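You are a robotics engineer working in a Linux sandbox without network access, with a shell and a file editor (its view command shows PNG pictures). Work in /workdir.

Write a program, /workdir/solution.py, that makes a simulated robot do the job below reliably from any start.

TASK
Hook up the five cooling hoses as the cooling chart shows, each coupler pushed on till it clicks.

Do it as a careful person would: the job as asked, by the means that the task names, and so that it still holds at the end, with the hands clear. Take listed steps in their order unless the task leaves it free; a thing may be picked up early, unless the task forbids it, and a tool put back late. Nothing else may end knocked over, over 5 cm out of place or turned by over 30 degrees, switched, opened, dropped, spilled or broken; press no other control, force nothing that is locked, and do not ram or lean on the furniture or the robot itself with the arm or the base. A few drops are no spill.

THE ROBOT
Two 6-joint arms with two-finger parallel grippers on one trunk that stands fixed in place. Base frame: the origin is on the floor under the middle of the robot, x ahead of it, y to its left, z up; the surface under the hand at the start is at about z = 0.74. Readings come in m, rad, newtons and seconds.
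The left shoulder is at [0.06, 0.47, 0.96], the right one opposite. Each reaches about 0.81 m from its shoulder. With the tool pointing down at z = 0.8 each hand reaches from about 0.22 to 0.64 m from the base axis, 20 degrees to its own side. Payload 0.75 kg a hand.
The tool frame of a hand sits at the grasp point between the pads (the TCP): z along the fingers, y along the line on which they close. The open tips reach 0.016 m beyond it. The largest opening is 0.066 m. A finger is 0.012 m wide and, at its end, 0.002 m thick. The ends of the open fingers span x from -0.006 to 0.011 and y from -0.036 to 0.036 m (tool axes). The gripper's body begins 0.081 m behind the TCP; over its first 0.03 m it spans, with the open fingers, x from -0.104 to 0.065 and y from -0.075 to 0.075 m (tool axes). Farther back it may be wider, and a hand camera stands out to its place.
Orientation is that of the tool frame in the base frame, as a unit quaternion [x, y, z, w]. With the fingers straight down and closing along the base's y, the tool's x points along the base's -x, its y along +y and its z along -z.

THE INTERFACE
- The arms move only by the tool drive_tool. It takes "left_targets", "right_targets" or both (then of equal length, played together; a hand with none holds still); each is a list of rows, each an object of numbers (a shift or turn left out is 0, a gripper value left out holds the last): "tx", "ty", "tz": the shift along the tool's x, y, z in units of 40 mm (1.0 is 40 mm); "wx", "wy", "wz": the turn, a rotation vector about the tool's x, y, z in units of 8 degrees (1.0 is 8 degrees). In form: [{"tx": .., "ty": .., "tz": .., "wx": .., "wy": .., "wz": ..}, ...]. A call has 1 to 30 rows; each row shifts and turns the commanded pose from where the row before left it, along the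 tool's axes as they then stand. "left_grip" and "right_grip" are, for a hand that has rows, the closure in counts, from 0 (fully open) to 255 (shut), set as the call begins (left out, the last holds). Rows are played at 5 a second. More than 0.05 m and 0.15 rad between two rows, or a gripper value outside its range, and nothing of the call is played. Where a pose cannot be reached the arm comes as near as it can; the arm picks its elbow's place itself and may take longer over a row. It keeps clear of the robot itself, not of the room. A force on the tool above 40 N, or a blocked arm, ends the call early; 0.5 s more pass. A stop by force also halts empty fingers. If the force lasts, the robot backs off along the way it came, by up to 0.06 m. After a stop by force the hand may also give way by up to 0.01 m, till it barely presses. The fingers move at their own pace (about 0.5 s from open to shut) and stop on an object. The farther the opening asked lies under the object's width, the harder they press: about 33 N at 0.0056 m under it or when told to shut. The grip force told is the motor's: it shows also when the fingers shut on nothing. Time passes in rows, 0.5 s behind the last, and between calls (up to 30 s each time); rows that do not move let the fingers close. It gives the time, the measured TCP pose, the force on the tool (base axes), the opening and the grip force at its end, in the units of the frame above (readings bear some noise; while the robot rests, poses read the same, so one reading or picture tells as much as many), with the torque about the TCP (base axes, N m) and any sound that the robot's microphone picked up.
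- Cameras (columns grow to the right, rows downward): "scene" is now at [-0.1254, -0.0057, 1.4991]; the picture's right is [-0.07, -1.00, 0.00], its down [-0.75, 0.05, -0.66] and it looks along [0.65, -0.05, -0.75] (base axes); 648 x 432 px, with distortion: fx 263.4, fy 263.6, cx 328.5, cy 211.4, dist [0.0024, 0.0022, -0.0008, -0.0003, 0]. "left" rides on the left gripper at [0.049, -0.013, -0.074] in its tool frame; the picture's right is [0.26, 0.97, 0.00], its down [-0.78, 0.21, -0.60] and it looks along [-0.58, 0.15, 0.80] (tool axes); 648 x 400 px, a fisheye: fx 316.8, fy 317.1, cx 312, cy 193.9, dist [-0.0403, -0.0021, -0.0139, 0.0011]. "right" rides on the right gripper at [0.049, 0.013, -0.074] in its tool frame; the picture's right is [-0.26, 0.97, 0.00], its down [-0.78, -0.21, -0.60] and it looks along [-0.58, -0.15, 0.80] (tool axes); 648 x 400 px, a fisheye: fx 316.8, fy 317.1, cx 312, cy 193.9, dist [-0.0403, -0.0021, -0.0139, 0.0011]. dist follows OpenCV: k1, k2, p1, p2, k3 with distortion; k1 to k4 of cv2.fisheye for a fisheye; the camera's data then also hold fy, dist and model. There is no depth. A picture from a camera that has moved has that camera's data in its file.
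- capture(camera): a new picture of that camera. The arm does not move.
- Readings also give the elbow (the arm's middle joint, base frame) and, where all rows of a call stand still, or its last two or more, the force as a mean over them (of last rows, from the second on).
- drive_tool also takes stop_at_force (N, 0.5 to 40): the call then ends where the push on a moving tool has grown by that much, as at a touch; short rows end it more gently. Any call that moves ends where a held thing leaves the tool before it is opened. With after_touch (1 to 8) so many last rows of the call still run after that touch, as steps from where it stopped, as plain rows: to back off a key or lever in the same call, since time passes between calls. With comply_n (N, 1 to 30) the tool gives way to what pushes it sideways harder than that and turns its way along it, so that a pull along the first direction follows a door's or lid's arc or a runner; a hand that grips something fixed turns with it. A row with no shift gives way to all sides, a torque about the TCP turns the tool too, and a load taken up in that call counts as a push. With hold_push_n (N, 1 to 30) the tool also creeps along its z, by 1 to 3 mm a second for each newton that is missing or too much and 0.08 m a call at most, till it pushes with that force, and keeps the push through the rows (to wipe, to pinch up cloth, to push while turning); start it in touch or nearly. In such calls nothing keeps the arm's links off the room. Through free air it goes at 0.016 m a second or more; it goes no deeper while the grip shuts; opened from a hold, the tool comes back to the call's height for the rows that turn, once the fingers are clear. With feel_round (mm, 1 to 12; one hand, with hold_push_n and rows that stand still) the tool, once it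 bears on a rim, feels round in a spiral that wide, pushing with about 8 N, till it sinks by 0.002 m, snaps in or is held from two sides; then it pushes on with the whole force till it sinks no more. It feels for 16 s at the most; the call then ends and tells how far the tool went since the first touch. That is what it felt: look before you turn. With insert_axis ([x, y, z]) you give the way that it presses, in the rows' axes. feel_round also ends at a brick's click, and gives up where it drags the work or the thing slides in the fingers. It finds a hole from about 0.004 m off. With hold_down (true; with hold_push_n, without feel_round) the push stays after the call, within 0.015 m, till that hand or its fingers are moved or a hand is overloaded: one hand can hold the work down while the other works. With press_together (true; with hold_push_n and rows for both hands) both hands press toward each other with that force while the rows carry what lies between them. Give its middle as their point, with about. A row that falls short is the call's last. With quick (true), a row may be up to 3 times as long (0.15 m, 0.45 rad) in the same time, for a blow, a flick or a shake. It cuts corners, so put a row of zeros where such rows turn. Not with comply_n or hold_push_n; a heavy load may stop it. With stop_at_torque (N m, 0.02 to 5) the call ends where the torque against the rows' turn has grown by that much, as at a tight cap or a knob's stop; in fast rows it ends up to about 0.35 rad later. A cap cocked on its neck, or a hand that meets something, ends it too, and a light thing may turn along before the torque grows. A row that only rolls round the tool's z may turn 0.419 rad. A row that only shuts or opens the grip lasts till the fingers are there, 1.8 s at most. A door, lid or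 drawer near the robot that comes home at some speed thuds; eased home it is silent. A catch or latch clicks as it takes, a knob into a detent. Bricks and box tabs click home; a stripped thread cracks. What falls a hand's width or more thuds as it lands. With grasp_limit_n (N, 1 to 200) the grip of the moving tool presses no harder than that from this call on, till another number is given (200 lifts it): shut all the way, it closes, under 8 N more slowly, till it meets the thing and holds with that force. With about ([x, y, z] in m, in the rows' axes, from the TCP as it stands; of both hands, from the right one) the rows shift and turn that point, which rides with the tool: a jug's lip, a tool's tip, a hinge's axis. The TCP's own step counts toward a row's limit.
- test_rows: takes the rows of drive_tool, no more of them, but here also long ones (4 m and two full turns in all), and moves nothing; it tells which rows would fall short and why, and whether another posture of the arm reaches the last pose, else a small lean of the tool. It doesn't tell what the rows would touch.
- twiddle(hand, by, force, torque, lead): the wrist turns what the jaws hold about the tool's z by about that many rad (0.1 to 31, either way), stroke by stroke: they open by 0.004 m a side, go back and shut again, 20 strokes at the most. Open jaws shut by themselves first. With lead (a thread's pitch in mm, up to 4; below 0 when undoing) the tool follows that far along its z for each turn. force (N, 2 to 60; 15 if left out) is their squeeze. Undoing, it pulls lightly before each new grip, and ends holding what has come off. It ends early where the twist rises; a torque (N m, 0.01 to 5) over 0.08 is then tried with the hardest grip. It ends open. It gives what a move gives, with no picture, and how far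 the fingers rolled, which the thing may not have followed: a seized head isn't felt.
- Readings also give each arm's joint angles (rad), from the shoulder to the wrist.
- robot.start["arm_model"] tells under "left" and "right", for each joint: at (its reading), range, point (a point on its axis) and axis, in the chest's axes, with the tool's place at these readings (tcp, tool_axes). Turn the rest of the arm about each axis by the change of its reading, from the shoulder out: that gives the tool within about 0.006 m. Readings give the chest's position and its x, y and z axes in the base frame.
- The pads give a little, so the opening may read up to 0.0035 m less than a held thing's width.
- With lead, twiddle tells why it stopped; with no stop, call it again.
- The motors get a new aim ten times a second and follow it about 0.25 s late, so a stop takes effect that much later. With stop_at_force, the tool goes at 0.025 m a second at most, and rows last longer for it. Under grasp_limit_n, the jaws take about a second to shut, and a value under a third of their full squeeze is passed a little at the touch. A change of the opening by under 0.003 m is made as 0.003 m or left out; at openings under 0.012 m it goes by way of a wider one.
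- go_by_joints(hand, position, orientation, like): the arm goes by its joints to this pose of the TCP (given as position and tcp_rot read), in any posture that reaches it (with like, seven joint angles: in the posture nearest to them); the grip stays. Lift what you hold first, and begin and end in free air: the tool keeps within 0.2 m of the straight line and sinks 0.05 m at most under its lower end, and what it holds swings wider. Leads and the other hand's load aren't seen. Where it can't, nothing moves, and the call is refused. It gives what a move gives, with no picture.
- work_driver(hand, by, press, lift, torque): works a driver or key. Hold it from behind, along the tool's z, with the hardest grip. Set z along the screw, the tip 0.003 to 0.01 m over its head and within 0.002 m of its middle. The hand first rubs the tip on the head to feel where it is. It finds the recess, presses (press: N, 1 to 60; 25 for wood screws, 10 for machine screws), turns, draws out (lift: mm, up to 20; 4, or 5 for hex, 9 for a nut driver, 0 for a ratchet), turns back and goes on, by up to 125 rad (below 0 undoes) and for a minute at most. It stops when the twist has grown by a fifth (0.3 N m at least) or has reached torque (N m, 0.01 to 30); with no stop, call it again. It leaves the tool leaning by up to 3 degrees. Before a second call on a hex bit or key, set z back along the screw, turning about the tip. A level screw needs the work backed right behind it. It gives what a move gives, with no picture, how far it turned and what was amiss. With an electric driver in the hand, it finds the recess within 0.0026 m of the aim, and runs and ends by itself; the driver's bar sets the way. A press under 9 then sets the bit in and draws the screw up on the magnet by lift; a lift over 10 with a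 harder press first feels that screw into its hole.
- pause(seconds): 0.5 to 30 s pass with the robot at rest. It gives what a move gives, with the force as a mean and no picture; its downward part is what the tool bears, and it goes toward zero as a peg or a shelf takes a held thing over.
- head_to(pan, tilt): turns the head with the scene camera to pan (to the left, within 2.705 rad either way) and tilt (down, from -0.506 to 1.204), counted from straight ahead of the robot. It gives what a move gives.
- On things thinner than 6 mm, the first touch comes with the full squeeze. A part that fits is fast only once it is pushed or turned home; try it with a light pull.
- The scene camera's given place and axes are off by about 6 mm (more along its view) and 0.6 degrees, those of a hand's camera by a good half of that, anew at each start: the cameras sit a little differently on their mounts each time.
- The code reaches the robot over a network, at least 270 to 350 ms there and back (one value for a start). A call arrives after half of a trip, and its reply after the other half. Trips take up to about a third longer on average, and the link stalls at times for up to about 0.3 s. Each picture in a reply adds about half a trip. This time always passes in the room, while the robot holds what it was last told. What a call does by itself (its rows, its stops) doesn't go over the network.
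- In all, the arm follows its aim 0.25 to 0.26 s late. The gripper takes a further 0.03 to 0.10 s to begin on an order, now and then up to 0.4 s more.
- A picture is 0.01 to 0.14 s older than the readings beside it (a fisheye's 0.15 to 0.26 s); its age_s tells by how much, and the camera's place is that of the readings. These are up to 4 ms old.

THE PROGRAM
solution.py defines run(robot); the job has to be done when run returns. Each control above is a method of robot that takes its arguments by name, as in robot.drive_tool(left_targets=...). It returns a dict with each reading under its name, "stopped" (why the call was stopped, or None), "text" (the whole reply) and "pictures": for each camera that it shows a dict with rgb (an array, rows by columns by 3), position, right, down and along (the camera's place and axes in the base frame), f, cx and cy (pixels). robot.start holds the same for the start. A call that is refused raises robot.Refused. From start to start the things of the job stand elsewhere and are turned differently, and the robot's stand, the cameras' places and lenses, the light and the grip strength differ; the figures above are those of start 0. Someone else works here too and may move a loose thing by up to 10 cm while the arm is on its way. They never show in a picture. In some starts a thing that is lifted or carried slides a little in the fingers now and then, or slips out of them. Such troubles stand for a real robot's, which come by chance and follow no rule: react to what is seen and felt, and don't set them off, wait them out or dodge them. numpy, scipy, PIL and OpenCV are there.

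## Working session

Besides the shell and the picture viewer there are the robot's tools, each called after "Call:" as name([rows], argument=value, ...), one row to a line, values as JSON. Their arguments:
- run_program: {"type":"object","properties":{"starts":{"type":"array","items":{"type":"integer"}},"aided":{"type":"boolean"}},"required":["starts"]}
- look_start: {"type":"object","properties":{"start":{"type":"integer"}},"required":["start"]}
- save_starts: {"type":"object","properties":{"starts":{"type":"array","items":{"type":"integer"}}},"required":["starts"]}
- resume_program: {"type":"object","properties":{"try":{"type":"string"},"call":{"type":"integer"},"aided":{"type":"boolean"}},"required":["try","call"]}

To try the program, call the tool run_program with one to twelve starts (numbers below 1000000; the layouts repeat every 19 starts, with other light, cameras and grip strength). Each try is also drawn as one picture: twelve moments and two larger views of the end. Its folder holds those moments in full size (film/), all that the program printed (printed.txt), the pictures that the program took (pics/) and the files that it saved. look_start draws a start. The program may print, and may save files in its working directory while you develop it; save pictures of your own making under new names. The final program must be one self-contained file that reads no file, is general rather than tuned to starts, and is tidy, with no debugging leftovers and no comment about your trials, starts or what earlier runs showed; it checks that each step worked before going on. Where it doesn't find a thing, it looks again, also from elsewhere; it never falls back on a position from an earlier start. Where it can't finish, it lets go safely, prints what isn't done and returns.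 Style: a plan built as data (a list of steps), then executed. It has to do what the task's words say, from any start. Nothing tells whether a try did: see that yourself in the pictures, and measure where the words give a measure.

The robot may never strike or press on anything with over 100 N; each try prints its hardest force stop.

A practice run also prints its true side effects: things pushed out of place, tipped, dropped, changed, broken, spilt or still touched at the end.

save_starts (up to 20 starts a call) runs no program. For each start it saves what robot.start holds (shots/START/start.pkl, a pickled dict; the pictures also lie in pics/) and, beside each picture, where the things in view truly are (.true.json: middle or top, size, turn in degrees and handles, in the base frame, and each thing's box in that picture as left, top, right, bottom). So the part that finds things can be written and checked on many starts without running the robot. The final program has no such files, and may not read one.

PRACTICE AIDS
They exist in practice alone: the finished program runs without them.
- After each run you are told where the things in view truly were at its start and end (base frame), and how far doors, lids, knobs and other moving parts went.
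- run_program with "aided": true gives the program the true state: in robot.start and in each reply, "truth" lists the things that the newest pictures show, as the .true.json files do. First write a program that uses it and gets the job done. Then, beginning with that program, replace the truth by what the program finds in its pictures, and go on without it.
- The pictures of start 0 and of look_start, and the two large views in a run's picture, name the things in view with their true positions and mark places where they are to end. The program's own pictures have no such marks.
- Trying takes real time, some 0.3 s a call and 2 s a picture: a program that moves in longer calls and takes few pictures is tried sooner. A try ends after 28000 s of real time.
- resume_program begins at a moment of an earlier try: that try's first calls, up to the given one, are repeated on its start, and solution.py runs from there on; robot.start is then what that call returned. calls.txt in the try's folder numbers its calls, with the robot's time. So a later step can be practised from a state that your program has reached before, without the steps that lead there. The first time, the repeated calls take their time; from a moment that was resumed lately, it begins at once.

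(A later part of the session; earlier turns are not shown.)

```bash
cd /workdir && cat src/d_models.py src/e_plan.py
```

```text
# ------------------------------------------------------------ shapes (metres)

def finger_parts(gap):
    """The fingers in the tool frame."""
    blade = np.array([[0.0095, 0, 0.016], [-0.0003, 0, 0.016], [0.0095, 0.002, 0.016], [-0.0003, 0.002, 0.016],
                      [0.0218, 0.007, -0.045], [0.0218, 0.0285, -0.045],
                      [-0.0277, 0.0076, -0.06], [-0.0277, 0.0285, -0.06]])
    bulge = prism(0.01, 0.0261, 0.0123)[:, [1, 0, 2]] + [0.0163, 0, -0.0506]
    return [((v + Y * gap / 2) * [1, k, 1], BLACK) for k in (1, -1) for v in (bulge, blade)]


def palm_parts(gap):
    return [(box([-0.035, 0.022], [k * (gap / 2 + 0.007), k * 0.075], [-0.075, -0.055]), BLACK) for k in (1, -1)]


def mount_of(view, nominal, gap):
    """Where the hand's camera truly sits in the tool frame, from the outline of the fingers."""
    def camera_of(x):
        return nominal.at(nominal.place + x[:3], nominal.axes @ turn(x[3:]))

    def outline_of(eye):
        edge = outline(finger_parts(gap), eye, nominal.axes[:, 2], 0.02)
        return [a[edge[0][:, 2] > -0.052] for a in edge]

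    fits = [fit(view, camera_of, outline_of, np.r_[nominal.axes[:, 2] * d, 0, 0, 0], np.zeros(6),
                known(*[0.004] * 3, *[0.004] * 3), (30, 20, 12, 8, 5, 3, 3)) for d in (-0.007, 0, 0.007)]
    best = max(fits, key=Fit.share)
    return camera_of(best.x), best.share()


# A coupler's frame is at its middle, with x toward its mouth.
MOUTH, TAIL, GRIP_AT = 0.022, -0.022, -0.0012
HOSE_LENGTH = 0.40


def coupler_parts(colour):
    return [(prism(-0.034, TAIL, 0.0043), colour), (prism(TAIL, -0.0085, 0.0062), None),
            (prism(-0.0085, 0.006, 0.0109, sides=6, phase=np.pi / 2), BRASS), (prism(0.006, 0.0103, 0.0097), colour),
            (np.vstack([prism(0.0103, 0.0211, 0.0098), prism(0.0211, MOUTH, 0.0098, 0.0089)]), BRASS)]


def fit_coupler(view, guess, spreads, reaches=(12, 8, 5, 3, 3), starts=((0, 0),)):
    """Refines a coupler's pose. The spreads are for its shift along its own axes, its yaw and its rise."""
    parts, eye = coupler_parts(guess.colour), view.camera

    def moved(x):
        return Coupler(guess.colour, guess.place + frame(guess.yaw, guess.rise) @ x[:3],
                       guess.yaw + x[3], rise=guess.rise + x[4], roll=guess.roll + x[5])

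    def camera_of(x):
        c = moved(x)
        axes = c.axes
        return eye.at(axes.T @ (eye.place - c.place), axes.T @ eye.axes)

    def outline_of(place):
        order = sorted(parts, key=lambda part: abs(part[0][:, 0].mean() - place[0]))
        edge = outline(order, place, -place, 0.008)
        return [a[edge[0][:, 0] > -0.0335] for a in edge]

    best = max((fit(view, camera_of, outline_of, [along, 0, 0, 0, rise, roll], [0, 0, 0, 0, 0, roll],
                    known(*spreads, 0.5), reaches)
                for along, rise in starts for roll in (0, np.pi / 6)), key=Fit.share)
    found = moved(best.x)
    found.score = best.support.sum() / max(len(best.support), 60)
    return found


# The rig's frame is on the table under the middle of the mould's face, with x into the mould.
PORTS = dict(zip("AB123456CD", 0.05 * np.array([5.5, 4.5, 2.5, 1.5, 0.5, -0.5, -1.5, -2.5, -4.5, -5.5])))
PORT_HEIGHT, NIPPLE_TIP, SEATED = 0.045, -0.0219, -0.0335
BODIES = [(box([0, 0.05], [0.1956, 0.3044], [0.0069, 0.0705]), BLUE),
          (box([0, 0.05], [-0.3044, -0.1956], [0.0069, 0.0705]), RED),
          (box([0, 0.13], [-0.154, 0.154], [0, 0.09]), None)]
FRONTS = [(box([-0.0022], [-0.15, 0.15], [0.0688, 0.089]), WHITE), (box([0], [-0.175, 0.175], [0, 0.0165]), BLACK)]


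def nipple_parts(port):
    at = (0, PORTS[port], PORT_HEIGHT)
    return [(prism(NIPPLE_TIP, NIPPLE_TIP + 1e-4, 0.0026, at=at), BLACK),
            (np.vstack([prism(NIPPLE_TIP, -0.019, 0.0034, 0.0043, at=at), prism(-0.019, -0.0162, 0.0043, at=at)]), BRASS),
            (prism(-0.0162, -0.0085, 0.0038, at=at), BRASS),
            (prism(-0.0085, -0.001, 0.009, sides=6, phase=np.pi / 2, at=at), BRASS)]


class Rig:
    """The mould between its supply and return blocks."""

    def __init__(self, place, yaw):
        self.place, self.yaw, self.axes = np.array(place), yaw, frame(yaw)
        self.taken = {}     # port: colour of the coupler on it

    def point(self, local):
        return self.place + np.asarray(local) @ self.axes.T

    def port(self, name, along=0.0):
        return self.point([along, PORTS[name], PORT_HEIGHT])

    def local(self, points):
        return (points - self.place) @ self.axes

    def seen_by(self, camera):
        return camera.at(self.local(camera.place), self.axes.T @ camera.axes)

    def seated_parts(self):
        return [(prism(SEATED - 0.012, 0, 0.012, sides=8, at=(0, PORTS[p], PORT_HEIGHT)), None) for p in self.taken]

    def outline(self, eye, spacing=0.012):
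        """The rig's visible edges from a place in its own frame; the long ones are thinned out."""
        near = sorted((p for p in PORTS if p not in self.taken and abs(PORTS[p] - eye[1]) < 2 * abs(eye[0])),
                      key=lambda p: abs(PORTS[p] - eye[1]))
        small = self.seated_parts() + [part for p in near for part in nipple_parts(p)]
        bodies = sorted(BODIES, key=lambda part: abs(part[0][:, 1].mean() - eye[1]))
        edge = outline(small + FRONTS + bodies, eye, X, spacing)
        points, _, kinds, owner = edge
        keep = ((owner < len(small)) | (np.arange(len(owner)) % 3 == 0)) & ~((kinds == WHITE) & (points[:, 2] > 0.085))
        return [a[keep] for a in edge]

    def hide_in(self, view):
        whole = [(box([-0.002, 0.14], [-0.178, 0.178], [0, 0.0165]), None)]
        view.hide(self.seen_by(view.camera), whole + BODIES + self.seated_parts()
                  + [(prism(NIPPLE_TIP, 0, 0.009, sides=8, at=(0, y, PORT_HEIGHT)), None) for y in PORTS.values()], 1)


def fit_hand(view, rig, place, spread, swing):
    """How a hand at place has to be shifted and turned so that its camera shows the rig as the view does."""
    eye = view.camera

    def camera_of(x):
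        twist = turn(x[3:])
        return rig.seen_by(eye.at(place + x[:3] + twist @ (eye.place - place), twist @ eye.axes))

    points, ahead, kinds, _ = rig.outline(rig.local(eye.place), 0.03)
    steps = np.linspace(-2.2 * spread, 2.2 * spread, 15)
    shifts = np.array(list(itertools.product(steps[1::3], steps, steps[2:-2])))
    guesses = []
    for roll in (-swing, 0, swing):
        moved = (shifts @ rig.axes)[:, None]
        score = contrast(view, camera_of(np.r_[0, 0, 0, roll, 0, 0]), points - moved, ahead - moved, kinds, 4)
        guesses.append(np.r_[shifts[score.argmax()], roll, 0, 0])
    return max((fit(view, camera_of, rig.outline, guess, np.zeros(6), known(*[spread] * 3, *[swing] * 3),
                    (16, 12, 8, 5, 3, 3)) for guess in [np.zeros(6)] + guesses), key=Fit.share)


# ------------------------------------------------- couplers seen from above

LYING = TABLE + 0.0095      # height of a lying coupler's axis
CELL = 0.002


@dataclass
class Coupler:
    colour: int
    place: np.ndarray
    yaw: float
    score: float = 1.0
    rise: float = 0.0
    roll: float = 0.0

    @property
    def axes(self):
        return frame(self.yaw, self.rise, self.roll)

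    def point(self, along):
        return self.place + self.axes[:, 0] * along


class Plan:
    """A view redrawn as a map of the table."""

    def __init__(self, view, low, high, level=LYING):
        self.low, self.level = np.array(low[:2], float), level
        self.grid = np.stack(np.meshgrid(np.arange(low[0], high[0], CELL), np.arange(low[1], high[1], CELL),
                                         [level], indexing="ij"), -1)[:, :, 0]
        pixels = view.camera.pixel(self.grid)
        self.clear = sample(view.clear, pixels) > 0.5
        rgb = sample(view.rgb, pixels)
        top = rgb.max(2)
        hidden = cv2.morphologyEx(np.uint8(top < 0.45), cv2.MORPH_OPEN, np.ones((17, 17)))
        self.clear &= cv2.dilate(hidden, np.ones((3, 3))) == 0
        bare = self.clear & (top - rgb.min(2) < 0.25 * top) & (top > 0.4)
        rgb = rgb / (np.median(rgb[bare], axis=0) if bare.any() else 1)
        light = np.where(self.clear, rgb[..., 1], 1)
        ground = cv2.medianBlur(np.uint8(np.clip(light * 160, 80, 255)), 31) / 160
        r, g, b = np.moveaxis((rgb / ground[..., None]).astype(np.float32), 2, 0)
        total = r + g + b + 0.3
        dark = ramp(np.minimum(r, g), 0.85, 0.45)
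        brass = ramp((np.minimum(r, g) - b) / total, 0.02, 0.15)
        blue = ramp((b - r) / total, 0.04, 0.15)
        red = ramp((r - g - 0.8 * np.maximum(g - b, 0)) / total, 0.03, 0.13)
        black = ramp(np.maximum(r, b), 0.72, 0.35) * (1 - np.maximum(brass, np.maximum(blue, red)))
        self.maps = np.stack([brass, blue * dark, red * dark, black], -1) * self.clear[..., None]

    def at(self, layer, points):
        cells = (points[..., :2] - self.low) / CELL
        return map_coordinates(layer, [cells[..., 0], cells[..., 1]], order=1, mode="nearest")

    def couplers(self):
        """The couplers in view: brass bodies with a bare ferrule and a hose behind them."""
        brass = self.maps[..., BRASS]
        spots = self.grid[blur(brass, 2.0) > 0.25]
        if not len(spots):
            return []
        yaws = np.radians(np.arange(-180, 180, 7.5))
        ways = np.array([frame(yaw)[:2, :2].T for yaw in yaws])

        def mean(layer, xs, ys):
            offsets = np.array(list(itertools.product(xs, ys))) / 1000 @ ways
            return self.at(layer, spots[:, None, None, :2] + offsets).mean(-1)

        body = (0.6 * mean(brass, (-7, -2, 3), (-6, 0, 6)) + 0.4 * mean(brass, (15, 19), (-5, 0, 5))
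                - 0.3 * mean(brass, (-4, 6, 16), (-15, 15)) - 0.3 * mean(brass, (28,), (-5, 0, 5))
                - 0.5 * mean(brass, (-17, -21), (-2, 2)))
        scores = []
        for k in COLOURS.values():
            layer = self.maps[..., k]
            hose = np.clip(mean(layer, (-27, -32, -37, -43), (-2, 2))
                           - 0.5 * mean(layer, (-27, -35, -43), (-10, 10)), 0, 0.8)
            scores.append(np.sqrt(np.maximum(body, 0) * (hose + 0.05)) - 0.15 * mean(layer, (-15,), (-2, 2)))
        scores, found = np.array(scores), []
        while scores.max() > 0.3:
            k, i, j = np.unravel_index(scores.argmax(), scores.shape)
            found.append(Coupler(list(COLOURS.values())[k], spots[i].copy(), yaws[j], scores[k, i, j]))
            d = (spots - spots[i]) @ frame(yaws[j])
            scores[:, np.hypot(np.maximum(np.abs(d[:, 0] - 0.004) - 0.011, 0), d[:, 1]) < 0.014] = 0
        return found

    def trace(self, colour, start, way, ends):
        """Follows a hose from start. Gives the cost and path to each (point, way) of ends, then of the best open end."""
        step, bends = 0.008, np.radians([-24, -14, -7, 0, 7, 14, 24])
        own = self.maps[..., colour]
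        covered = np.maximum(cv2.dilate(np.delete(self.maps, colour, 2).max(2), np.ones((3, 3))), ~self.clear)
        price = (1 - np.maximum(blur(own, 0.8) * 1.15, 0.62 * covered).clip(0, 1)).astype(np.float32) ** 1.3
        price = cv2.copyMakeBorder(price[1:-1, 1:-1], 1, 1, 1, 1, cv2.BORDER_CONSTANT, value=0.4)
        paths = np.array([[start[:2] + np.array([dx, dy])] for dx in (-0.003, 0, 0.003) for dy in (-0.003, 0, 0.003)])
        ways, costs = np.full(len(paths), way), np.zeros(len(paths))
        best = [(np.inf, None)] * (len(ends) + 1)
        for n in range(1, int(1.2 * HOSE_LENGTH / step)):
            parent = np.repeat(np.arange(len(paths)), len(bends))
            bend = np.tile(bends, len(paths))
            ways = ways[parent] + bend
            stride = step * np.c_[np.cos(ways), np.sin(ways)]
            tips = paths[parent, -1] + stride
            costs = costs[parent] + 0.5 * (self.at(price, tips) + self.at(price, tips - stride / 2)) + 1.2 * bend ** 2
            order = np.argsort(costs)
            cells = np.round(np.c_[tips[order] / 0.004, wrap(ways[order]) / 0.25]).astype(np.int64) @ [1 << 24, 1 << 12, 1]
            keep = order[np.sort(np.unique(cells, return_index=True)[1])[:2500]]
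            paths = np.concatenate([paths[parent[keep]], tips[keep, None]], 1)
            ways, costs = ways[keep], costs[keep]
            if n * step > 0.75 * HOSE_LENGTH:
                misfit = costs + 0.5 * ((n * step - HOSE_LENGTH) / 0.02) ** 2
                totals = [misfit + np.square(paths[:, -1] - point[:2]).sum(1) / 0.008 ** 2
                          + (wrap(ways - out - np.pi) / 0.5) ** 2 for point, out in ends] + [misfit]
                best = [min(old, (total.min(), paths[total.argmin()]), key=lambda pair: pair[0])
                        for old, total in zip(best, totals)]
        return best
```

```bash
cd /workdir && cat src/f_scene.py src/g_hand.py
```

```text
# -------------------------------------------------------------- the whole scene

def find_rig(view):
    """The rig in a scene view, from its blue and its red block; None if they aren't there."""
    plan = Plan(view, (0.35, -0.6), (0.8, 0.6), TABLE + PORT_HEIGHT)
    blue, red = (cv2.blur(plan.maps[..., k], (45, 25)) for k in (BLUE, RED))
    half = round(0.25 / CELL)
    blue, red = (cv2.dilate(m, np.ones((15, 1))) * 0.7 + m * 0.3 for m in (blue, red))
    both = blue[:, 2 * half:] * red[:, :-2 * half]
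    if both.max() < 0.1:
        return None
    i, j = np.argwhere(both > 0.9 * both.max()).mean(0)
    place = np.r_[plan.low + np.array([i, j + half]) * CELL - [0.02, 0], TABLE]
    rig, eye = Rig(place, 0.0), view.camera

    def camera_of(x):
        return Rig(place + [*x[:2], 0], x[2]).seen_by(eye.at(eye.place + Z * x[3], eye.axes))

    best = max((fit(view, camera_of, lambda e: rig.outline(e, 0.003), [d, 0, yaw, 0], np.zeros(4),
                    known(0.03, 0.03, 0.1, 0.01), (8, 6, 4, 3, 2, 2))
                for d in (-0.015, 0, 0.015) for yaw in (-0.06, 0, 0.06)), key=Fit.share)
    return Rig(place + [*best.x[:2], 0], best.x[2]) if best.share() > 0.25 else None


def align_scene(view, rig, shift):
    """The scene camera, corrected so that it shows the rig where the hands found it; shift is a first guess."""
    eye = view.camera

    def corrected(x):
        return eye.at(eye.place + x[:3], turn(x[3:]) @ eye.axes)

    best = fit(view, lambda x: rig.seen_by(corrected(x)), lambda e: rig.outline(e, 0.003), [*shift, 0, 0, 0],
               np.zeros(6), known(0.01, 0.01, 0.01, 0.008, 0.008, 0.008), (6, 4, 3, 2, 2))
    return corrected(best.x)


def pairings(items, singles=False):
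    """All ways to split items into pairs; a single is paired with None."""
    if not items:
        yield []
        return
    for other in [None] * singles + items[1:]:
        for rest in pairings([i for i in items[1:] if i != other], singles):
            yield [(items[0], other)] + rest


def read_chart(view, rig):
    """The chart's hoses as (colour, left port, right port); None if it can't be read.

    The chart leans behind the mould. It shows the ports in their true order and spacing between a blue
    and a red box, and each hose as a U below them.
    """
    ys, zs = np.meshgrid(np.arange(0.45, -0.45, -CELL), np.arange(0.36, -0.02, -CELL))
    pixels = view.camera.pixel(rig.point(np.stack([0.25 + 0.4 * zs, ys, zs], -1)))
    rgb = sample(view.rgb, pixels)
    centres = []
    for colour in (BLUE, RED):
        ink = cv2.morphologyEx(sample(view.channels[..., colour], pixels), cv2.MORPH_CLOSE, np.ones((15, 15)))
        ink = cv2.blur(cv2.morphologyEx(ink, cv2.MORPH_OPEN, np.ones((13, 13))), (5, 5)) * (zs > 0.08)
        if ink.max() < 0.2:
            return None
        _, _, stats, middles = cv2.connectedComponentsWithStats(np.uint8(ink > 0.5 * ink.max()))
        centres.append(middles[1 + stats[1:, cv2.CC_STAT_AREA].argmax()])
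    across = (centres[1] - centres[0]) / 10
    light = blur(rgb.min(2), 0.8)
    ink = 1 - light / np.maximum(cv2.morphologyEx(light, cv2.MORPH_CLOSE, np.ones((9, 9))), 0.01)
    t = np.linspace(0.1, np.pi - 0.1, 40)
    u, v = np.sign(np.cos(t)) * np.abs(np.cos(t)) ** 0.85, np.sin(t) ** 0.85
    readings = []
    for shear, grow in itertools.product((-0.1, -0.05, 0, 0.05, 0.1), (-0.015, 0, 0.015)):
        down, arcs = np.array([shear, 1]) * np.linalg.norm(across), {}
        for a, b in itertools.combinations(PORTS, 2):
            depth = 1.3 + np.arange(0.6, 4.2, 0.06)[:, None] * v
            side = -10 * (PORTS[a] + PORTS[b] + (PORTS[a] - PORTS[b]) * u) * (1 + grow * depth)
            curves = np.mean(centres, 0) + side[..., None] * across + depth[..., None] * down
            inked = np.sort(sample(ink, curves), axis=1)[:, :20].mean(1)
            arcs[a, b] = inked.max(), curves[inked.argmax()]
        readings += [([arcs[pair] for pair in pairs], pairs) for pairs in pairings(list(PORTS))]
    arcs, pairs = max(readings, key=lambda reading: sum(inked for inked, _ in reading[0]))
    if min(inked for inked, _ in arcs) < 0.1:
        return None
    paper = np.percentile(sample(rgb, arcs[0][1][None] + 0.4 * down)[0], 80, axis=0)
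    hoses = []
    for (_, curve), (a, b) in zip(arcs, pairs):
        r, g, bl = np.median(1 - sample(rgb, curve[None])[0] / paper, axis=0)
        hoses.append((BLUE if bl < 0.77 * r else RED if r < 0.65 * bl else BLACK, a, b))
    return hoses


@dataclass
class Hose:
    colour: int
    ends: list          # each a loose Coupler, the name of the port that it is on, or None if it isn't seen
    path: np.ndarray    # on the map, from the first end to the second
    doubt: float        # near 0 if no other way of pairing the ends comes into question


def find_hoses(plan, camera, rig, counts):
    """The hoses on a map, each with its ends. counts tells how many there are of each colour."""
    hoses, loose = [], plan.couplers()
    loose = [c for c in loose if rig.local(c.place)[0] < -0.005 or abs(rig.local(c.place)[1]) > 0.31]
    for colour, count in counts.items():
        ends = [p for p in rig.taken if rig.taken[p] == colour]
        tails = [camera.on_level(camera.pixel([rig.port(p, SEATED + TAIL - d) for d in (0, 0.01)]), plan.level)
                 for p in ends]
        tails = [(a, heading(b - a)) for a, b in tails]
        for c in [c for c in loose if c.colour == colour][:2 * count - len(ends)]:
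            ends.append(c)
            tails.append((c.point(TAIL), c.yaw + np.pi))
        traces = [plan.trace(colour, *tail, tails) for tail in tails]

        def link(i, j):
            if j is None:
                return traces[i][-1][0] + 6, traces[i][-1][1]
            there, back = traces[i][j], traces[j][i]
            return (there[0], there[1]) if there[0] <= back[0] else (back[0], back[1][::-1])

        options = sorted(((sum(link(*pair)[0] for pair in pairs), pairs) for pairs in pairings(list(range(len(ends))), True)),
                         key=lambda option: option[0])
        least, pairs = options[0]
        for i, j in pairs:
            rivals = [cost for cost, other in options
                      if any(b is not None and (a, b) != (i, j) and {a, b} & {i, j} for a, b in other)]
            doubt = np.exp((least - min(rivals, default=np.inf)) / 2) if count > 1 else 0.0
            hoses.append(Hose(colour, [ends[i], None if j is None else ends[j]], link(i, j)[1], doubt))
    return hoses


# --------------------------------------------------------------------- hands

WIDE, AJAR, NARROW, SHUT = 60, 120, 148, 255     # openings of about 50, 35, 28 and 0 mm
HELD_AT = np.array([0.0045, 0, 0.0085])          # where the pads take a coupler, in the tool frame


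class Trouble(Exception):
    """A step did not work."""


class Hand:
    """An arm with its gripper and camera.

    Poses are (place, axes) as the tool truly stands among the things; shift and twist lead from the
    readings to these. The soft joints are commanded past their goals by their sag and friction.
    """

    def __init__(self, robot, side):
        self.robot, self.side, self.arm = robot, side, Arm(robot.start, side)
        self.shift, self.twist = np.zeros(3), np.eye(3)
        self.way = np.zeros(6)          # the way that each joint went last
        self.bias = np.zeros((2, 6))    # what each joint needs beyond the model, going up and going down
        self.clicked = self.parked = False
        self.held, self.pitch = None, 0.0   # the coupler in the fingers, in the tool's frame without its pitch
        self.read(robot.start)
        self.aim = place, axes = self.reading
        camera = Camera(robot.start["pictures"][side])
        self.mount = camera.at(axes.T @ (camera.place - place), axes.T @ camera.axes)

    def read(self, reply):
        self.q = np.array(reply[self.side + "_joint angles"])[JOINTS] * self.arm.mirror
        self.reading, self.gap = self.arm.pose(self.q), reply[self.side + "_finger_gap"]
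        self.clicked |= "snap" in str(reply.get("heard"))

    @property
    def pose(self):
        return self.reading[0] + self.shift, self.twist @ self.reading[1]

    def as_read(self, pose):
        return pose[0] - self.shift, self.twist.T @ pose[1]

    def angles(self, pose):
        return self.arm.angles(*self.as_read(pose))

    def strain(self, poses):
        return self.arm.strain([self.as_read(pose) for pose in poses])

    def drive(self, commands, grip=None):
        """Plays commanded joint angles as rows. Tells whether they ran to their end."""
        poses = [self.aim]
        for q in commands:
            poses += between(poses[-1], self.arm.pose(q), 0.045, 0.14)
        rows = [dict(zip(("tx", "ty", "tz", "wx", "wy", "wz"),
                         map(float, [*a[1].T @ (b[0] - a[0]) / 0.04, *turn_of(a[1].T @ b[1]) / np.radians(8)])))
                for a, b in zip(poses, poses[1:])]
        self.aim, self.parked = poses[-1], False
        for first in range(0, len(rows), 30):
            order = {f"{self.side}_targets": rows[first:first + 30]}
            if grip is not None:
                order[f"{self.side}_grip"] = grip
            reply = self.robot.drive_tool(**order)
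            self.read(reply)
            if reply["stopped"]:
                self.aim = self.reading
                return False
        return True

    def commands(self, goals):
        """The commands that take the joints through these angles."""
        last, found = self.q, []
        for q in goals:
            moved = np.abs(q - last) > 0.001
            self.way, last = np.where(moved, np.sign(q - last), self.way), np.where(moved, q, last)
            sag, friction = self.arm.play(q)
            found.append(q - sag + self.way * friction + np.where(self.way > 0, *self.bias))
        return found

    def learn(self, goal):
        self.bias[(self.way <= 0).astype(int), range(6)] += np.clip(goal - self.q, -0.008, 0.008)
        self.bias = np.clip(self.bias, -0.02, 0.02)

    def route(self, poses, step):
        """Joint angles that lead through the poses: the tool goes straight while its joints turn evenly."""
        goals, (here, _), q = [], self.reading, self.q
        for pose in poses:
            there, goal = self.as_read(pose)[0], self.angles(pose)
            count = int(max(np.linalg.norm(there - here) / step, np.abs(goal - q).max() / (5 * step))) + 1
            goals += [self.arm.angles(here + (there - here) * t, self.arm.pose(q + (goal - q) * t)[1])
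                      for t in np.arange(1, count + 1) / count]
            here, q = there, goal
        return goals

    def move(self, *poses, step=0.025, grip=None):
        goals = self.route(poses, step)
        if not self.drive(self.commands(goals), grip) or np.linalg.norm(self.pose[0] - poses[-1][0]) > 0.03:
            raise Trouble(f"the {self.side} hand was held up")

    def settle(self, pose, tolerance=0.0007, tries=4):
        """Corrects a move that has just ended, till the readings show the pose."""
        goal = self.angles(pose)
        for _ in range(tries):
            place, axes = self.pose
            if max(np.linalg.norm(place - pose[0]), 0.05 * np.linalg.norm(turn_of(axes.T @ pose[1]))) < tolerance:
                return
            self.learn(goal)
            self.drive(self.commands([goal]))

    def grip(self, count):
        self.drive([self.arm.angles(*self.aim)] * 2, count)

    def jump(self, place, axes):
        """Goes through free air to a pose as read."""
        like = np.insert(self.arm.angles(place, axes) * self.arm.mirror, 2, 0.0)
        self.read(self.robot.go_by_joints(hand=self.side, position=place.tolist(), like=like.tolist(),
                                          orientation=Rotation.from_matrix(axes).as_quat().tolist()))
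        self.aim, self.parked = (place, axes), False
        self.bias *= 0.5

    def park(self):
        """Rises and goes where it is out of the way of the other hand and of the scene camera."""
        if self.parked:
            return
        if self.pose[0][2] < TABLE + 0.12:
            place, axes = self.reading
            wrist = self.q * [1, 0, 0, 1, 1, 1] + self.arm.angles(place + [0, 0, 0.1], axes) * [0, 1, 1, 0, 0, 0]
            self.drive(np.linspace(self.q, wrist, 6)[1:])
        self.jump(np.array([0.3, 0.5 * SIDES[self.side], TABLE + 0.31]), leaning(0))
        self.parked = True

    def look(self):
        view = View(self.robot.capture(camera=self.side)["pictures"][self.side])
        view.hide(self.mount, finger_parts(self.gap) + palm_parts(self.gap))
        place, axes = self.pose
        view.camera = view.camera.at(place + axes @ self.mount.place, axes @ self.mount.axes)
        return view

    def find_mount(self):
        """Finds where the camera truly sits, looking at the fingers against the table."""
        for side, height in ((0.42, 0.16), (0.47, 0.12), (0.3, 0.2)):
            self.jump(np.array([0.45, side * SIDES[self.side], TABLE + height]), leaning(0.17))
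            self.grip(AJAR)
            view = View(self.robot.capture(camera=self.side)["pictures"][self.side])
            mount, share = mount_of(view, self.mount, self.gap)
            if share > 0.6:
                self.mount = mount
                return
        raise Trouble(f"the {self.side} camera doesn't show its fingers")

    def sight(self, view, rig, spread=0.005, swing=0.025):
        """Corrects the pose by a view of the rig. Tells whether the rig was recognised."""
        found = fit_hand(view, rig, self.pose[0], spread, swing)
        if found.share() > 0.55:
            self.shift, self.twist = self.shift + found.x[:3], turn(found.x[3:]) @ self.twist
        return found.share() > 0.55

    def holds(self):
        return 0.016 < self.gap < 0.0235

    def take(self, coupler, pitch):
        """Notes that the fingers have closed on a coupler with the tool pitched so."""
        self.pitch = pitch
        self.held = Coupler(coupler.colour, leaning(pitch) @ HELD_AT - X * GRIP_AT, 0.0)

    def load(self):
        """The place and axes of the held coupler."""
        place, axes = self.pose
        level = axes @ leaning(self.pitch).T
        return place + level @ self.held.place, level @ self.held.axes

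    def carrying(self, place, axes):
        """The tool pose that gives the held coupler this place and these axes."""
        level = axes @ frame(self.held.yaw, self.held.rise).T
        return place - level @ self.held.place, level @ leaning(self.pitch)

    def see_held(self, view):
        """Finds how the coupler sits in the fingers and hides it in the view. Tells whether it was found."""
        eye, tool = view.camera, leaning(self.pitch)
        view.camera = eye.at(tool @ self.mount.place, tool @ self.mount.axes)
        found = fit_coupler(view, self.held, (0.004, 0.0006, 0.003, 0.02, 0.12), starts=((0, 0), (0, -0.15), (0, 0.15)))
        view.camera = eye
        if found.score > 0.45:
            self.held = found
        place, axes = self.load()
        view.hide(eye, [(place + corners @ axes.T, None) for corners, _ in coupler_parts(None)])
        return found.score > 0.45

    def press(self, pose, force):
        """Holds the tool at a pose against a force at the held coupler."""
        q = self.angles(pose)
        force, lever = self.twist.T @ force, self.twist.T @ (self.load()[0] - self.pose[0])
        sag, friction = self.arm.play(q)
        torques = self.arm.jacobian(q).T @ np.r_[force, np.cross(lever, force)]
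        command = q - sag + self.way * friction + np.where(self.way > 0, *self.bias) + torques / STIFFNESS
        return self.drive(np.linspace(self.arm.angles(*self.aim), command, 4)[1:])
```

```bash
cd /workdir && cat src/h_job.py src/z_debug.py x11.py
```

```text
# ----------------------------------------------------------------------- job

PITCHES = np.radians([30, 20, 40, 10, 0])
ROLLS = np.radians([0, 10, 20, 30])
TOUCH = NIPPLE_TIP - MOUTH      # where a coupler's middle is when its mouth reaches the nipple


def grasp_poses(coupler, pitch):
    """The tool poses for a far look, a near look and the grasp."""
    level = frame(coupler.yaw)
    axes = level @ leaning(pitch)
    place = coupler.point(GRIP_AT) - axes @ HELD_AT
    return [(place + level @ offset, axes) for offset in ([-0.04, 0, 0.06], [-0.016, 0, 0.028], [0, 0, 0])]


def port_places(rig, port):
    """A coupler's places for a far look, for a near look and on the nipple."""
    return rig.port(port, TOUCH - 0.05) + 0.035 * Z, rig.port(port, TOUCH - 0.02) - 0.009 * Z, rig.port(port, SEATED)


class Job:
    def __init__(self, robot):
        self.robot = robot
        self.hands = [Hand(robot, side) for side in SIDES]
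        self.rig = self.chart = self.eye = None
        self.hoses = []

    def scene(self):
        for hand in self.hands:
            hand.park()
        return View(self.robot.capture(camera="scene")["pictures"]["scene"])

    def read_task(self):
        for pan, tilt in ((0, 0.9), (0.15, 0.8), (-0.15, 0.8), (0, 0.7)):
            self.robot.head_to(pan=pan, tilt=tilt)
            view = self.scene()
            self.rig = find_rig(view)
            self.chart = self.rig and read_chart(view, self.rig)
            if self.chart:
                self.eye = align_scene(view, self.rig, np.zeros(3))
                return
        raise Trouble("the mould and its chart weren't found")

    def calibrate(self, hand):
        hand.find_mount()
        hand.grip(WIDE)
        side = SIDES[hand.side]
        for across, back, up in ((0.14, 0.09, 0.05), (0.18, 0.12, 0.07), (0.1, 0.1, 0.04)):
            pose = self.rig.point([-back, across * side, PORT_HEIGHT + up]), self.rig.axes @ leaning(0.5)
            hand.move((pose[0] + 0.04 * Z, pose[1]), pose)
            if hand.sight(hand.look(), self.rig, 0.013, 0.05):
                return hand.park()
        raise Trouble(f"the {hand.side} camera doesn't show the mould")

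    def survey(self):
        view = self.scene()
        view.camera = view.camera.at(self.eye.place, self.eye.axes)
        self.rig.hide_in(view)
        counts = {colour: sum(entry[0] == colour for entry in self.chart) for colour in COLOURS.values()}
        self.plan = Plan(view, (0.12, -0.7), (0.7, 0.7))
        self.hoses = find_hoses(self.plan, view.camera, self.rig, counts)

    # ------------------------------------------------------------- planning

    def grasp_cost(self, hand, coupler, pitch):
        return hand.strain(grasp_poses(coupler, pitch))

    def port_cost(self, hand, port, pitch=None):
        """The strain of plugging in at a port, and the best roll for it."""
        def tool(place, axes):
            if pitch is None:
                return hand.carrying(place, axes)
            axes = axes @ leaning(pitch)
            return place - axes @ HELD_AT, axes

        return min((hand.strain([tool(place, self.rig.axes @ frame(0, 0, roll)) for place in port_places(self.rig, port)])
                    + 3 * roll ** 2, roll) for roll in -SIDES[hand.side] * ROLLS)

    def direct(self, coupler, port):
        """The best (cost, hand, pitch) to take a coupler to a port in one go."""
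        return min(((self.grasp_cost(hand, coupler, pitch) + self.port_cost(hand, port, pitch)[0]
                     + (pitch - PITCHES[0]) ** 2, hand, pitch) for hand in self.hands for pitch in PITCHES),
                   key=lambda option: option[0])

    def relay(self, coupler, port):
        """The best (cost, hand, pitch, spot) to lay a coupler where it can be taken to a port from."""
        options = []
        others = [c.place for hose in self.hoses for c in hose.ends if isinstance(c, Coupler) and c is not coupler]
        for back, across in itertools.product((0.11, 0.15, 0.19), np.arange(-0.4, 0.41, 0.04)):
            spot = Coupler(coupler.colour, self.rig.point([-back, across, LYING - TABLE]), 0.0)
            then = self.direct(spot, port)[0]
            if then < np.inf:
                crowd = sum(3 * ramp(np.linalg.norm(p - spot.place), 0.07, 0.03) for p in others)
                options += [(then + crowd + self.grasp_cost(hand, coupler, pitch) + self.grasp_cost(hand, spot, pitch)
                             + 3 * np.linalg.norm(spot.place - coupler.place), hand, pitch, spot)
                            for hand in self.hands for pitch in PITCHES]
        return min(options, key=lambda option: option[0])

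    # ------------------------------------------------------------- handling

    def pick(self, hand, coupler, pitch):
        far = grasp_poses(coupler, pitch)[0]
        hand.move((far[0] + 0.07 * Z, far[1]), far, step=0.04, grip=AJAR)
        view = hand.look()
        self.rig.hide_in(view)
        seen = [c for c in Plan(view, coupler.place - 0.09, coupler.place + 0.09).couplers()
                if c.colour == coupler.colour and np.linalg.norm(c.place - coupler.place) < 0.03]
        fits = [fit_coupler(view, c, (0.01, 0.006, 0.005, 0.15, 0.05), (16, 12, 8, 5, 3, 3), ((0, 0), (-0.007, 0)))
                for c in seen + [coupler]]
        coupler = max(fits, key=lambda c: c.score)
        if coupler.score < 0.5:
            raise Trouble("the coupler isn't where it lay")
        hand.move(grasp_poses(coupler, pitch)[1], step=0.015, grip=NARROW)
        coupler = fit_coupler(hand.look(), coupler, (0.003, 0.003, 0.003, 0.05, 0.05), (16, 12, 8, 5, 3, 3))
        if coupler.score < 0.5:
            raise Trouble("the coupler has moved")
        far, near, (place, axes) = grasp_poses(coupler, pitch)
        close = place + 0.25 * (near[0] - place), axes
        hand.move(close, step=0.01)
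        hand.settle(close, 0.0015, 2)
        hand.learn(hand.angles(close))
        hand.move((place, axes), step=0.005)
        hand.settle((place, axes), 0.001, 2)
        hand.grip(SHUT)
        if not hand.holds():
            raise Trouble("the fingers didn't close on the coupler")
        hand.take(coupler, pitch)
        hand.move(near, (far[0] + 0.015 * Z, axes), step=0.012)
        self.check_hold(hand)

    def check_hold(self, hand):
        if not hand.holds():
            raise Trouble("the coupler slipped out")

    def let_go(self, hand):
        hand.grip(NARROW)
        hand.held = None
        place, axes = hand.pose
        hand.move((place - 0.03 * axes[:, 2], axes), (place - 0.05 * axes[:, 2] + 0.04 * Z, axes), step=0.015)

    def lay(self, hand, spot):
        above = hand.carrying(spot.place + 0.06 * Z, spot.axes)
        hand.move(above, step=0.015)
        self.check_hold(hand)
        hand.move(hand.carrying(spot.place + 0.004 * Z, spot.axes), step=0.012)
        self.let_go(hand)

    def plug(self, hand, port):
        rig = self.rig
        far, near, _ = port_places(rig, port)
        axes = rig.axes @ frame(0, 0, self.port_cost(hand, port)[1])
        hand.move(hand.carrying(far, axes), step=0.015)
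        self.check_hold(hand)
        view = hand.look()
        hand.see_held(view)
        hand.sight(view, rig)
        for side, up in ((0, 0), (0, 0), (0, 2), (0, -2), (2, 0), (-2, 0)):
            axes = rig.axes @ frame(0, 0, self.port_cost(hand, port)[1])
            hand.move(hand.carrying(near, axes), step=0.012)
            self.check_hold(hand)
            view = hand.look()
            if hand.see_held(view) and hand.sight(view, rig, 0.003, 0.015):
                if self.push_on(hand, rig.port(port) + rig.axes @ [0, side, up] / 1000, axes):
                    rig.taken[port] = hand.held.colour
                    return self.let_go(hand)
        raise Trouble(f"the coupler doesn't go onto port {port}")

    def push_on(self, hand, root, axes):
        """Pushes the held coupler along a nipple's axis till it clicks; else it backs off."""
        way = axes[:, 0]

        def at(depth):
            return hand.carrying(root + way * depth, axes)

        def depth():
            return (hand.load()[0] - root) @ way

        hand.move(at(TOUCH - 0.013), step=0.005)
        hand.settle(at(TOUCH - 0.013), 0.0015, 2)
        hand.move(at(TOUCH - 0.007), step=0.003)
        hand.learn(hand.angles(at(TOUCH - 0.007)))
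        hand.move(at(TOUCH - 0.003), step=0.003)
        hand.settle(at(TOUCH - 0.003), 0.0006, 3)
        hand.move(at(TOUCH + 0.001), step=0.003)
        hand.clicked = False
        for force in (0, 0, 2, 4, 6, 9, 12, 14, 16, 18, 20, 22):
            free = hand.press(at(min(depth() + 0.002, SEATED + 0.003)), force * way)
            if hand.clicked or not free or (force >= 6 and depth() < TOUCH + 0.003):
                break
        for share in (0.5, 0):
            hand.press(at(depth()), share * force * way * free)
        if not hand.clicked:
            hand.move(at(TOUCH - 0.012), step=0.005)
        return hand.clicked

    def rescue(self, hand):
        place, axes = hand.pose
        if hand.held and hand.holds():
            spot = hand.load()[0] - 0.04 * X
            self.lay(hand, Coupler(hand.held.colour, np.r_[spot[:2], LYING], 0.0))
        else:
            self.let_go(hand)


def run(robot):
    job = Job(robot)
    job.read_task()
    for hand in job.hands:
        job.calibrate(hand)
    rig = job.rig
    for _ in range(24):
        job.survey()
        todo = [e for e in job.chart if not (e[1] in rig.taken and e[2] in rig.taken)]
        if not todo:
            break
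        options = []
        for colour, a, b in todo:
            for hose in job.hoses:
                if hose.colour != colour:
                    continue
                loose = [c for c in hose.ends if isinstance(c, Coupler)]
                on = [c for c in hose.ends if isinstance(c, str)]
                if on and loose and on[0] in (a, b):
                    options.append((-1, loose[0], b if on[0] == a else a))
                elif len(loose) == 2 and a not in rig.taken and b not in rig.taken:
                    left, right = sorted(loose, key=lambda c: -c.place[1])
                    shift = rig.port(a)[1] - left.place[1] + rig.port(b)[1] - right.place[1]
                    options.append((abs(shift), left, a) if shift > 0 else (abs(shift), right, b))
        if not options:
            print("no options")
            break
        _, coupler, port = min(options, key=lambda o: o[0])
        cost, hand, pitch = job.direct(coupler, port)
        try:
            if cost < 3:
                job.pick(hand, coupler, pitch)
                job.plug(hand, port)
            else:
                cost, hand, pitch, spot = job.relay(coupler, port)
                if cost == np.inf:
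                    print("out of reach")
                    break
                job.pick(hand, coupler, pitch)
                job.lay(hand, spot)
        except Trouble as trouble:
            print(port, trouble)
            try:
                job.rescue(hand)
            except Trouble as trouble:
                print(trouble)
    job.scene()
    print("taken", sorted(rig.taken))


# ---- development only
import pickle, os, traceback, time
np.set_printoptions(suppress=True, linewidth=200, precision=4)
_D = dict(n=0, t=0.0, log=[], pics=0, truth=None, calls=0)
def _say(*a):
    with open("dbg.txt", "a") as f: print(f"[{_D['calls']} {_D['t']:.0f}s p{_D['pics']}]", *a, file=f)
def _mm(v): return (np.asarray(v) * 1000).round(1).tolist()
def _dg(v): return np.degrees(v).round(1).tolist()
def _c(c): return c if not isinstance(c, Coupler) else f"{'?brk'[c.colour]}{_mm(c.place)} yaw{_dg(c.yaw)} rise{_dg(c.rise)} roll{_dg(c.roll)} s{c.score:.2f}"
class _Robot:
    def __init__(s, r): s.r = r; s.start = r.start; s.Refused = r.Refused
    def __getattr__(s, name):
        def call(**kw):
            r = getattr(s.r, name)(**kw); _D["calls"] += 1
            _D["t"] = r.get("time_s", _D["t"]); _D["last"] = r
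            if name == "capture": _D["pics"] += 1
            if r.get("truth"): _D["truth"] = r["truth"]
            if r.get("stopped"): _say("STOPPED", r["stopped"])
            if r.get("heard"): _say("HEARD", r["heard"])
            return r
        return call
def _wrap(owner, name, after=None, before=None):
    f = owner[name] if isinstance(owner, dict) else getattr(owner, name)
    def g(*a, **k):
        if before: before(*a, **k)
        try: r = f(*a, **k)
        except Trouble as e:
            _say("TROUBLE in", name, e); raise
        if after: after(r, *a, **k)
        return r
    owner.__setitem__(name, g) if isinstance(owner, dict) else setattr(owner, name, g)
def _overlay(view, camera, ol, name):
    im = cv2.resize(np.asarray(view.camera.picture["rgb"])[..., ::-1].copy(), None, fx=2, fy=2, interpolation=cv2.INTER_CUBIC)
    px, n = normals(camera, ol[0], ol[1]); off, st, cl = view.edges(px, n, ol[2], 2.5)
    for p, o, s, c in zip(px, off, st, cl):
        if np.abs(p).max() < 2000: cv2.circle(im, tuple(np.round(((p + .5) * 2 - .5) * 8).astype(int).tolist()), 10, (255, 255, 0) if not c else (0, 255, 0) if s > .5 and abs(o) < 1.2 else (255, 0, 255), -1, cv2.LINE_AA, 3)
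    cv2.imwrite(f"d{_D['pics']:03d}_{name}.jpg", im)
def _keep(name, view, **k):
    pic = dict(view.camera.picture); pic["rgb"] = cv2.imencode(".png", np.asarray(pic["rgb"]))[1]
    with open("keep.pkl", "ab") as f: pickle.dump(dict(name=name, n=_D["pics"], pic=pic, eye=(view.camera.place, view.camera.axes), clear=np.packbits(view.clear > 0), truth=_D["last"].get("truth"), **k), f)
def _fc(r, view, guess, *a, **k):
    eye = view.camera; cam = eye.at(r.axes.T @ (eye.place - r.place), r.axes.T @ eye.axes)
    _overlay(view, cam, outline(sorted(coupler_parts(r.colour), key=lambda p: abs(p[0][:, 0].mean() - cam.place[0])), cam.place, -cam.place, .012), "c")
    _keep("coupler", view, guess=vars(guess), found=vars(r)); _say("  fit", _c(r))
def _fh(r, view, rig, place, *a):
    eye = view.camera; T = turn(r.x[3:]); cam = rig.seen_by(eye.at(place + r.x[:3] + T @ (eye.place - place), T @ eye.axes))
    _overlay(view, cam, rig.outline(cam.place), "r"); _keep("rig", view, rig=(rig.place, rig.yaw, dict(rig.taken)), place=place, x=r.x)
    _say("  rig", _mm(r.x[:3]), _dg(r.x[3:]), round(r.share(), 2))
def _drawplan(P, hoses, sc=1.2):
    m = np.clip(P.maps[..., [1, 0, 2]] + P.maps[..., [0]] * [0, 0, 1] + P.maps[..., [3]] * .6 + ~P.clear[..., None] * .15, 0, 1)
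    im = cv2.resize((m[::-1, ::-1] * 255).astype(np.uint8), None, fx=sc, fy=sc); H, W = P.clear.shape
    f = lambda p: np.round((np.array([W, H]) - .5 - ((np.asarray(p)[..., :2] - P.low) / CELL)[..., ::-1]) * sc - .5).astype(np.int32)
    for h in hoses:
        if h.path is not None: cv2.polylines(im, [f(h.path)], False, (0, 255, 0), 1)
        for e in h.ends:
            if isinstance(e, Coupler): cv2.arrowedLine(im, tuple(f(e.point(TAIL)).tolist()), tuple(f(e.point(.03)).tolist()), (255, 0, 255), 1)
    return im
def _survey(r, job, *a):
    cv2.imwrite(f"d{_D['pics']:03d}_plan.jpg", _drawplan(job.plan, job.hoses))
    _say("survey", [("?brk"[h.colour], [e if not isinstance(e, Coupler) else (*(e.place[:2] * 1000).round().astype(int).tolist(), int(np.degrees(e.yaw))) for e in h.ends], round(float(h.doubt), 2)) for h in job.hoses])
def _hide(rig, view):
    if not view.camera.fisheye: _keep("scene", view, rig=(rig.place, rig.yaw, dict(rig.taken)))
def _miss(h, pose): return _mm(h.pose[0] - pose[0]), _dg(turn_of(h.pose[1] @ pose[1].T))
_G = globals()
_wrap(_G, "fit_coupler", _fc); _wrap(_G, "fit_hand", _fh)
_wrap(_G, "mount_of", lambda r, v, n, g: _say("mount", _mm(r[0].place - n.place), round(r[1], 2)))
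_wrap(Rig, "hide_in", before=_hide)
_wrap(Job, "survey", _survey)
_wrap(Job, "read_task", lambda r, j: _say("rig", j.rig.place, _dg(j.rig.yaw), j.chart))
_wrap(Job, "pick", lambda r, j, h, *a: _say("picked gap", h.gap), lambda j, h, c, p: _say("PICK", h.side, _c(c), "pitch", _dg(p)))
_wrap(Job, "lay", before=lambda j, h, c, *a: _say("LAY", _c(c)))
_wrap(Job, "plug", before=lambda j, h, p: _say("PLUG", p, np.round(j.port_cost(h, p), 2)))
_wrap(Job, "push_on", lambda r, *a: _say("pushed", r), lambda j, h, root, *a: _D.update(root=root, rig=j.rig))
_wrap(Hand, "move", lambda r, h, *p, **k: _say("    move", *_miss(h, p[-1]), h.gap))
_wrap(Hand, "settle", lambda r, h, p, *a: _say("    settle", *_miss(h, p), _mm(h.bias)))
_wrap(Hand, "grip", lambda r, h, c: _say("    grip", c, h.gap))
_wrap(Hand, "press", lambda r, h, p, f: _say("    press", round(np.linalg.norm(f)), _mm((h.load()[0] - _D["root"]) @ _D["rig"].axes), _miss(h, p)[1], _D["last"][h.side + "_wrist_force"], h.gap))
_run = run
def run(robot):
    t = time.process_time()
    try: _run(_Robot(robot))
    except Exception:
        _say(traceback.format_exc()); print(traceback.format_exc()[-600:])
    _say("end, cpu", round(time.process_time() - t))

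def run(robot):
    job=Job(robot);job.read_task();h=job.hands[1];job.calibrate(h);rig=job.rig
    h.grip(255);h.held=Coupler(1,np.zeros(3),0.)
    for y,pitch,roll in ((0.0,.52,.2),(0.05,.6,.3),(-.1,.52,0)):
        h.pitch=pitch;axes=rig.axes@frame(0,0,roll)
        P=lambda d:(rig.point([d,y,.03]),axes@leaning(pitch))
        h.move((P(-.06)[0]+.03*Z,P(0)[1]),P(-.03),step=.02);h.move(P(-.004),step=.004)
        print('y',y,'stretch',round(h.arm.stretch(*h.as_read(P(-.008))),3),h.q)
        for F in (2,6,10,14,16,18,20,22,24,26,28,30,32):
            ok=h.press(P(rig.local(h.pose[0])[0]+.002),F*rig.axes[:,0])
            d=h.aim[0]-h.reading[0];r=_D['last']
            print(F,_mm(rig.local(h.pose[0])),round(np.linalg.norm(d)*1000),_dg(np.linalg.norm(turn_of(h.aim[1]@h.reading[1].T))),np.round((h.arm.angles(*h.aim)-h.q)*1000),round(h.arm.stretch(*h.aim),3),round(np.linalg.norm(r['right_wrist_force'])),(r['stopped'] or '')[:70])
            if not ok: break
        h.move(P(-.03),step=.01)
```

```bash
cd /workdir && sed -i 's/    h.grip(255);h.held/    _D.update(root=rig.place,rig=rig);h.grip(255);h.held/' x11.py && cat src/[a-y]_*.py x11.py src/z_debug.py > solution.py && cat dev.py plans.py mont.py zoom.py && ls runs | tail -30
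```

```text
import glob,pickle
src=''.join(open(f).read() for f in sorted(glob.glob('/workdir/src/[a-y]_*.py')) if 'hand0' not in f)
open('/tmp/lib.py','w').write(src)
exec(compile(src,'/tmp/lib.py','exec'))
from mont import mont
from zoom import zoom
np.set_printoptions(suppress=True,linewidth=170,precision=4)
def rpose(r,s): return np.array(r[s+'_position']),Rotation.from_quat(r[s+'_tcp_rot']).as_matrix()
def draw(view,camera,ol,sc=3,roi=None,im=None):
    im=np.asarray(view.camera.picture['rgb'])[...,::-1].copy()
    px,n=normals(camera,ol[0],ol[1])
    off,st,cl=view.edges(px,n,ol[2],2.5)
    if roi is None: roi=(0,0,im.shape[1],im.shape[0])
    if np.isscalar(roi):
        c=np.median(px,0).astype(int);x0=int(np.clip(c[0]-roi,0,im.shape[1]-2*roi));y0=int(np.clip(c[1]-roi,0,im.shape[0]-2*roi));roi=(x0,y0,x0+2*roi,y0+2*roi)
    im=zoom(im,*roi,sc,0,1.3)
    for p,o,s,c in zip(px,off,st,cl):
        q=((p-roi[:2]+.5)*sc-.5)
        cv2.circle(im,tuple(np.round(q*8).astype(int).tolist()),10,(255,255,0) if not c else (0,255,0) if s>.5 and abs(o)<1.2 else (255,0,255),-1,cv2.LINE_AA,3)
    return im
def drawplan(P,hoses,sc=1.5):
    m=np.clip(P.maps[...,[1,0,2]]+P.maps[...,[0]]*[0,0,1]+P.maps[...,[3]]*.6+~P.clear[...,None]*.15,0,1)
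    im=cv2.resize((m[::-1,::-1]*255).astype(np.uint8),None,fx=sc,fy=sc);H,W=P.clear.shape
    f=lambda p:np.round((np.array([W,H])-.5-((np.asarray(p)[...,:2]-P.low)/CELL)[...,::-1])*sc-.5).astype(np.int32)
    for h in hoses:
        cv2.polylines(im,[f(h.path)],False,(0,255,0),1)
        for e in h.ends:
            if isinstance(e,Coupler): cv2.arrowedLine(im,tuple(f(e.point(TAIL)).tolist()),tuple(f(e.point(.03)).tolist()),(255,0,255),1)
    return im
import sys,glob,cv2,pickle,numpy as np
from mont import mont
def keep(run):
    out=[]
    with open(run+'/keep.pkl','rb') as f:
        while True:
            try: out.append(pickle.load(f))
            except EOFError: return out
if __name__=='__main__':
    exec(open('dev.py').read())
    run=sys.argv[1];K=[k for k in keep(run) if k['name']=='scene'];ims=[]
    sel=eval('K['+sys.argv[2]+']') if len(sys.argv)>2 else K
    sc=float(sys.argv[3]) if len(sys.argv)>3 else 1.0
    for k in sel:
        pic=dict(k['pic']);im=cv2.imread(sorted(glob.glob(run+'/pics/*.png'))[k['n']-1+len(glob.glob(run+'/pics/000*.png'))]);c=Camera(pic,*k['eye']);P=k['rig'][0]
        g=np.stack(np.meshgrid(np.arange(P[0]+.03,P[0]-.37,-.002/sc),np.arange(P[1]+.45,P[1]-.45,-.002/sc),[.75],indexing='ij'),-1)[:,:,0]
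        t=cv2.remap(im,*np.moveaxis(c.pixel(g).astype(np.float32),2,0),cv2.INTER_CUBIC);cv2.putText(t,str(k['n']),(3,14),0,.5,(0,0,255),1);ims.append(t)
    mont(ims,'v/a.png',max(1,int(4/sc)),1)
import sys,cv2,numpy as np
def mont(files,out,cols=2,sc=1.4):
    ims=[cv2.imread(f) if isinstance(f,str) else f for f in files]
    H=max(i.shape[0] for i in ims);W=max(i.shape[1] for i in ims)
    ims=[cv2.copyMakeBorder(i,0,H-i.shape[0],0,W-i.shape[1],cv2.BORDER_CONSTANT) for i in ims]
    for i,f in zip(ims,files):
        if isinstance(f,str): cv2.putText(i,f.split('/')[-1][:-4],(5,15),0,0.5,(0,255,255),1)
    while len(ims)%cols: ims.append(ims[0]*0)
    m=np.vstack([np.hstack(ims[k:k+cols]) for k in range(0,len(ims),cols)])
    cv2.imwrite(out,cv2.resize(m,None,fx=sc,fy=sc,interpolation=cv2.INTER_CUBIC if sc>1 else cv2.INTER_AREA))
if __name__=='__main__':
    mont(sys.argv[4:],sys.argv[1],int(sys.argv[2]),float(sys.argv[3]))
import sys,cv2,numpy as np
def zoom(im,x0,y0,x1,y1,s=4,grid=20,gain=1.0):
    if isinstance(im,str): im=cv2.imread(im)
    c=cv2.resize(im[y0:y1,x0:x1],None,fx=s,fy=s,interpolation=cv2.INTER_CUBIC)
    if gain!=1: c=(255*(c/255.)**(1/gain)).astype(np.uint8)
    if grid:
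      for x in range((x0+grid-1)//grid*grid,x1,grid):
        X=int((x-x0+.5)*s); cv2.putText(c,str(x),(X-12,10),0,0.4,(0,255,0),1)
        for y in range((y0+grid-1)//grid*grid,y1,grid):
            Y=int((y-y0+.5)*s); cv2.circle(c,(X,Y),1,(0,255,0),-1)
      for y in range((y0+grid-1)//grid*grid,y1,grid): cv2.putText(c,str(y),(0,int((y-y0+.5)*s)+4),0,0.4,(0,255,0),1)
    return c
if __name__=='__main__':
    a=sys.argv; cv2.imwrite(a[1],zoom(a[2],*map(int,a[3:9]),gain=float(a[9]) if len(a)>9 else 1))
004_start2
004_start3
004_start4
004_start5
004_start6
004_start7
004_start8
004_start9
005_start14
006_start14
007_start14
008_start14
009_start14
010_start14
011_start14
012_start14
013_start1
013_start2
013_start3
013_start7
014_start1
014_start4
014_start5
015_start1
015_start4
015_start5
016_start1
016_start4
017_start4
018_start4
```

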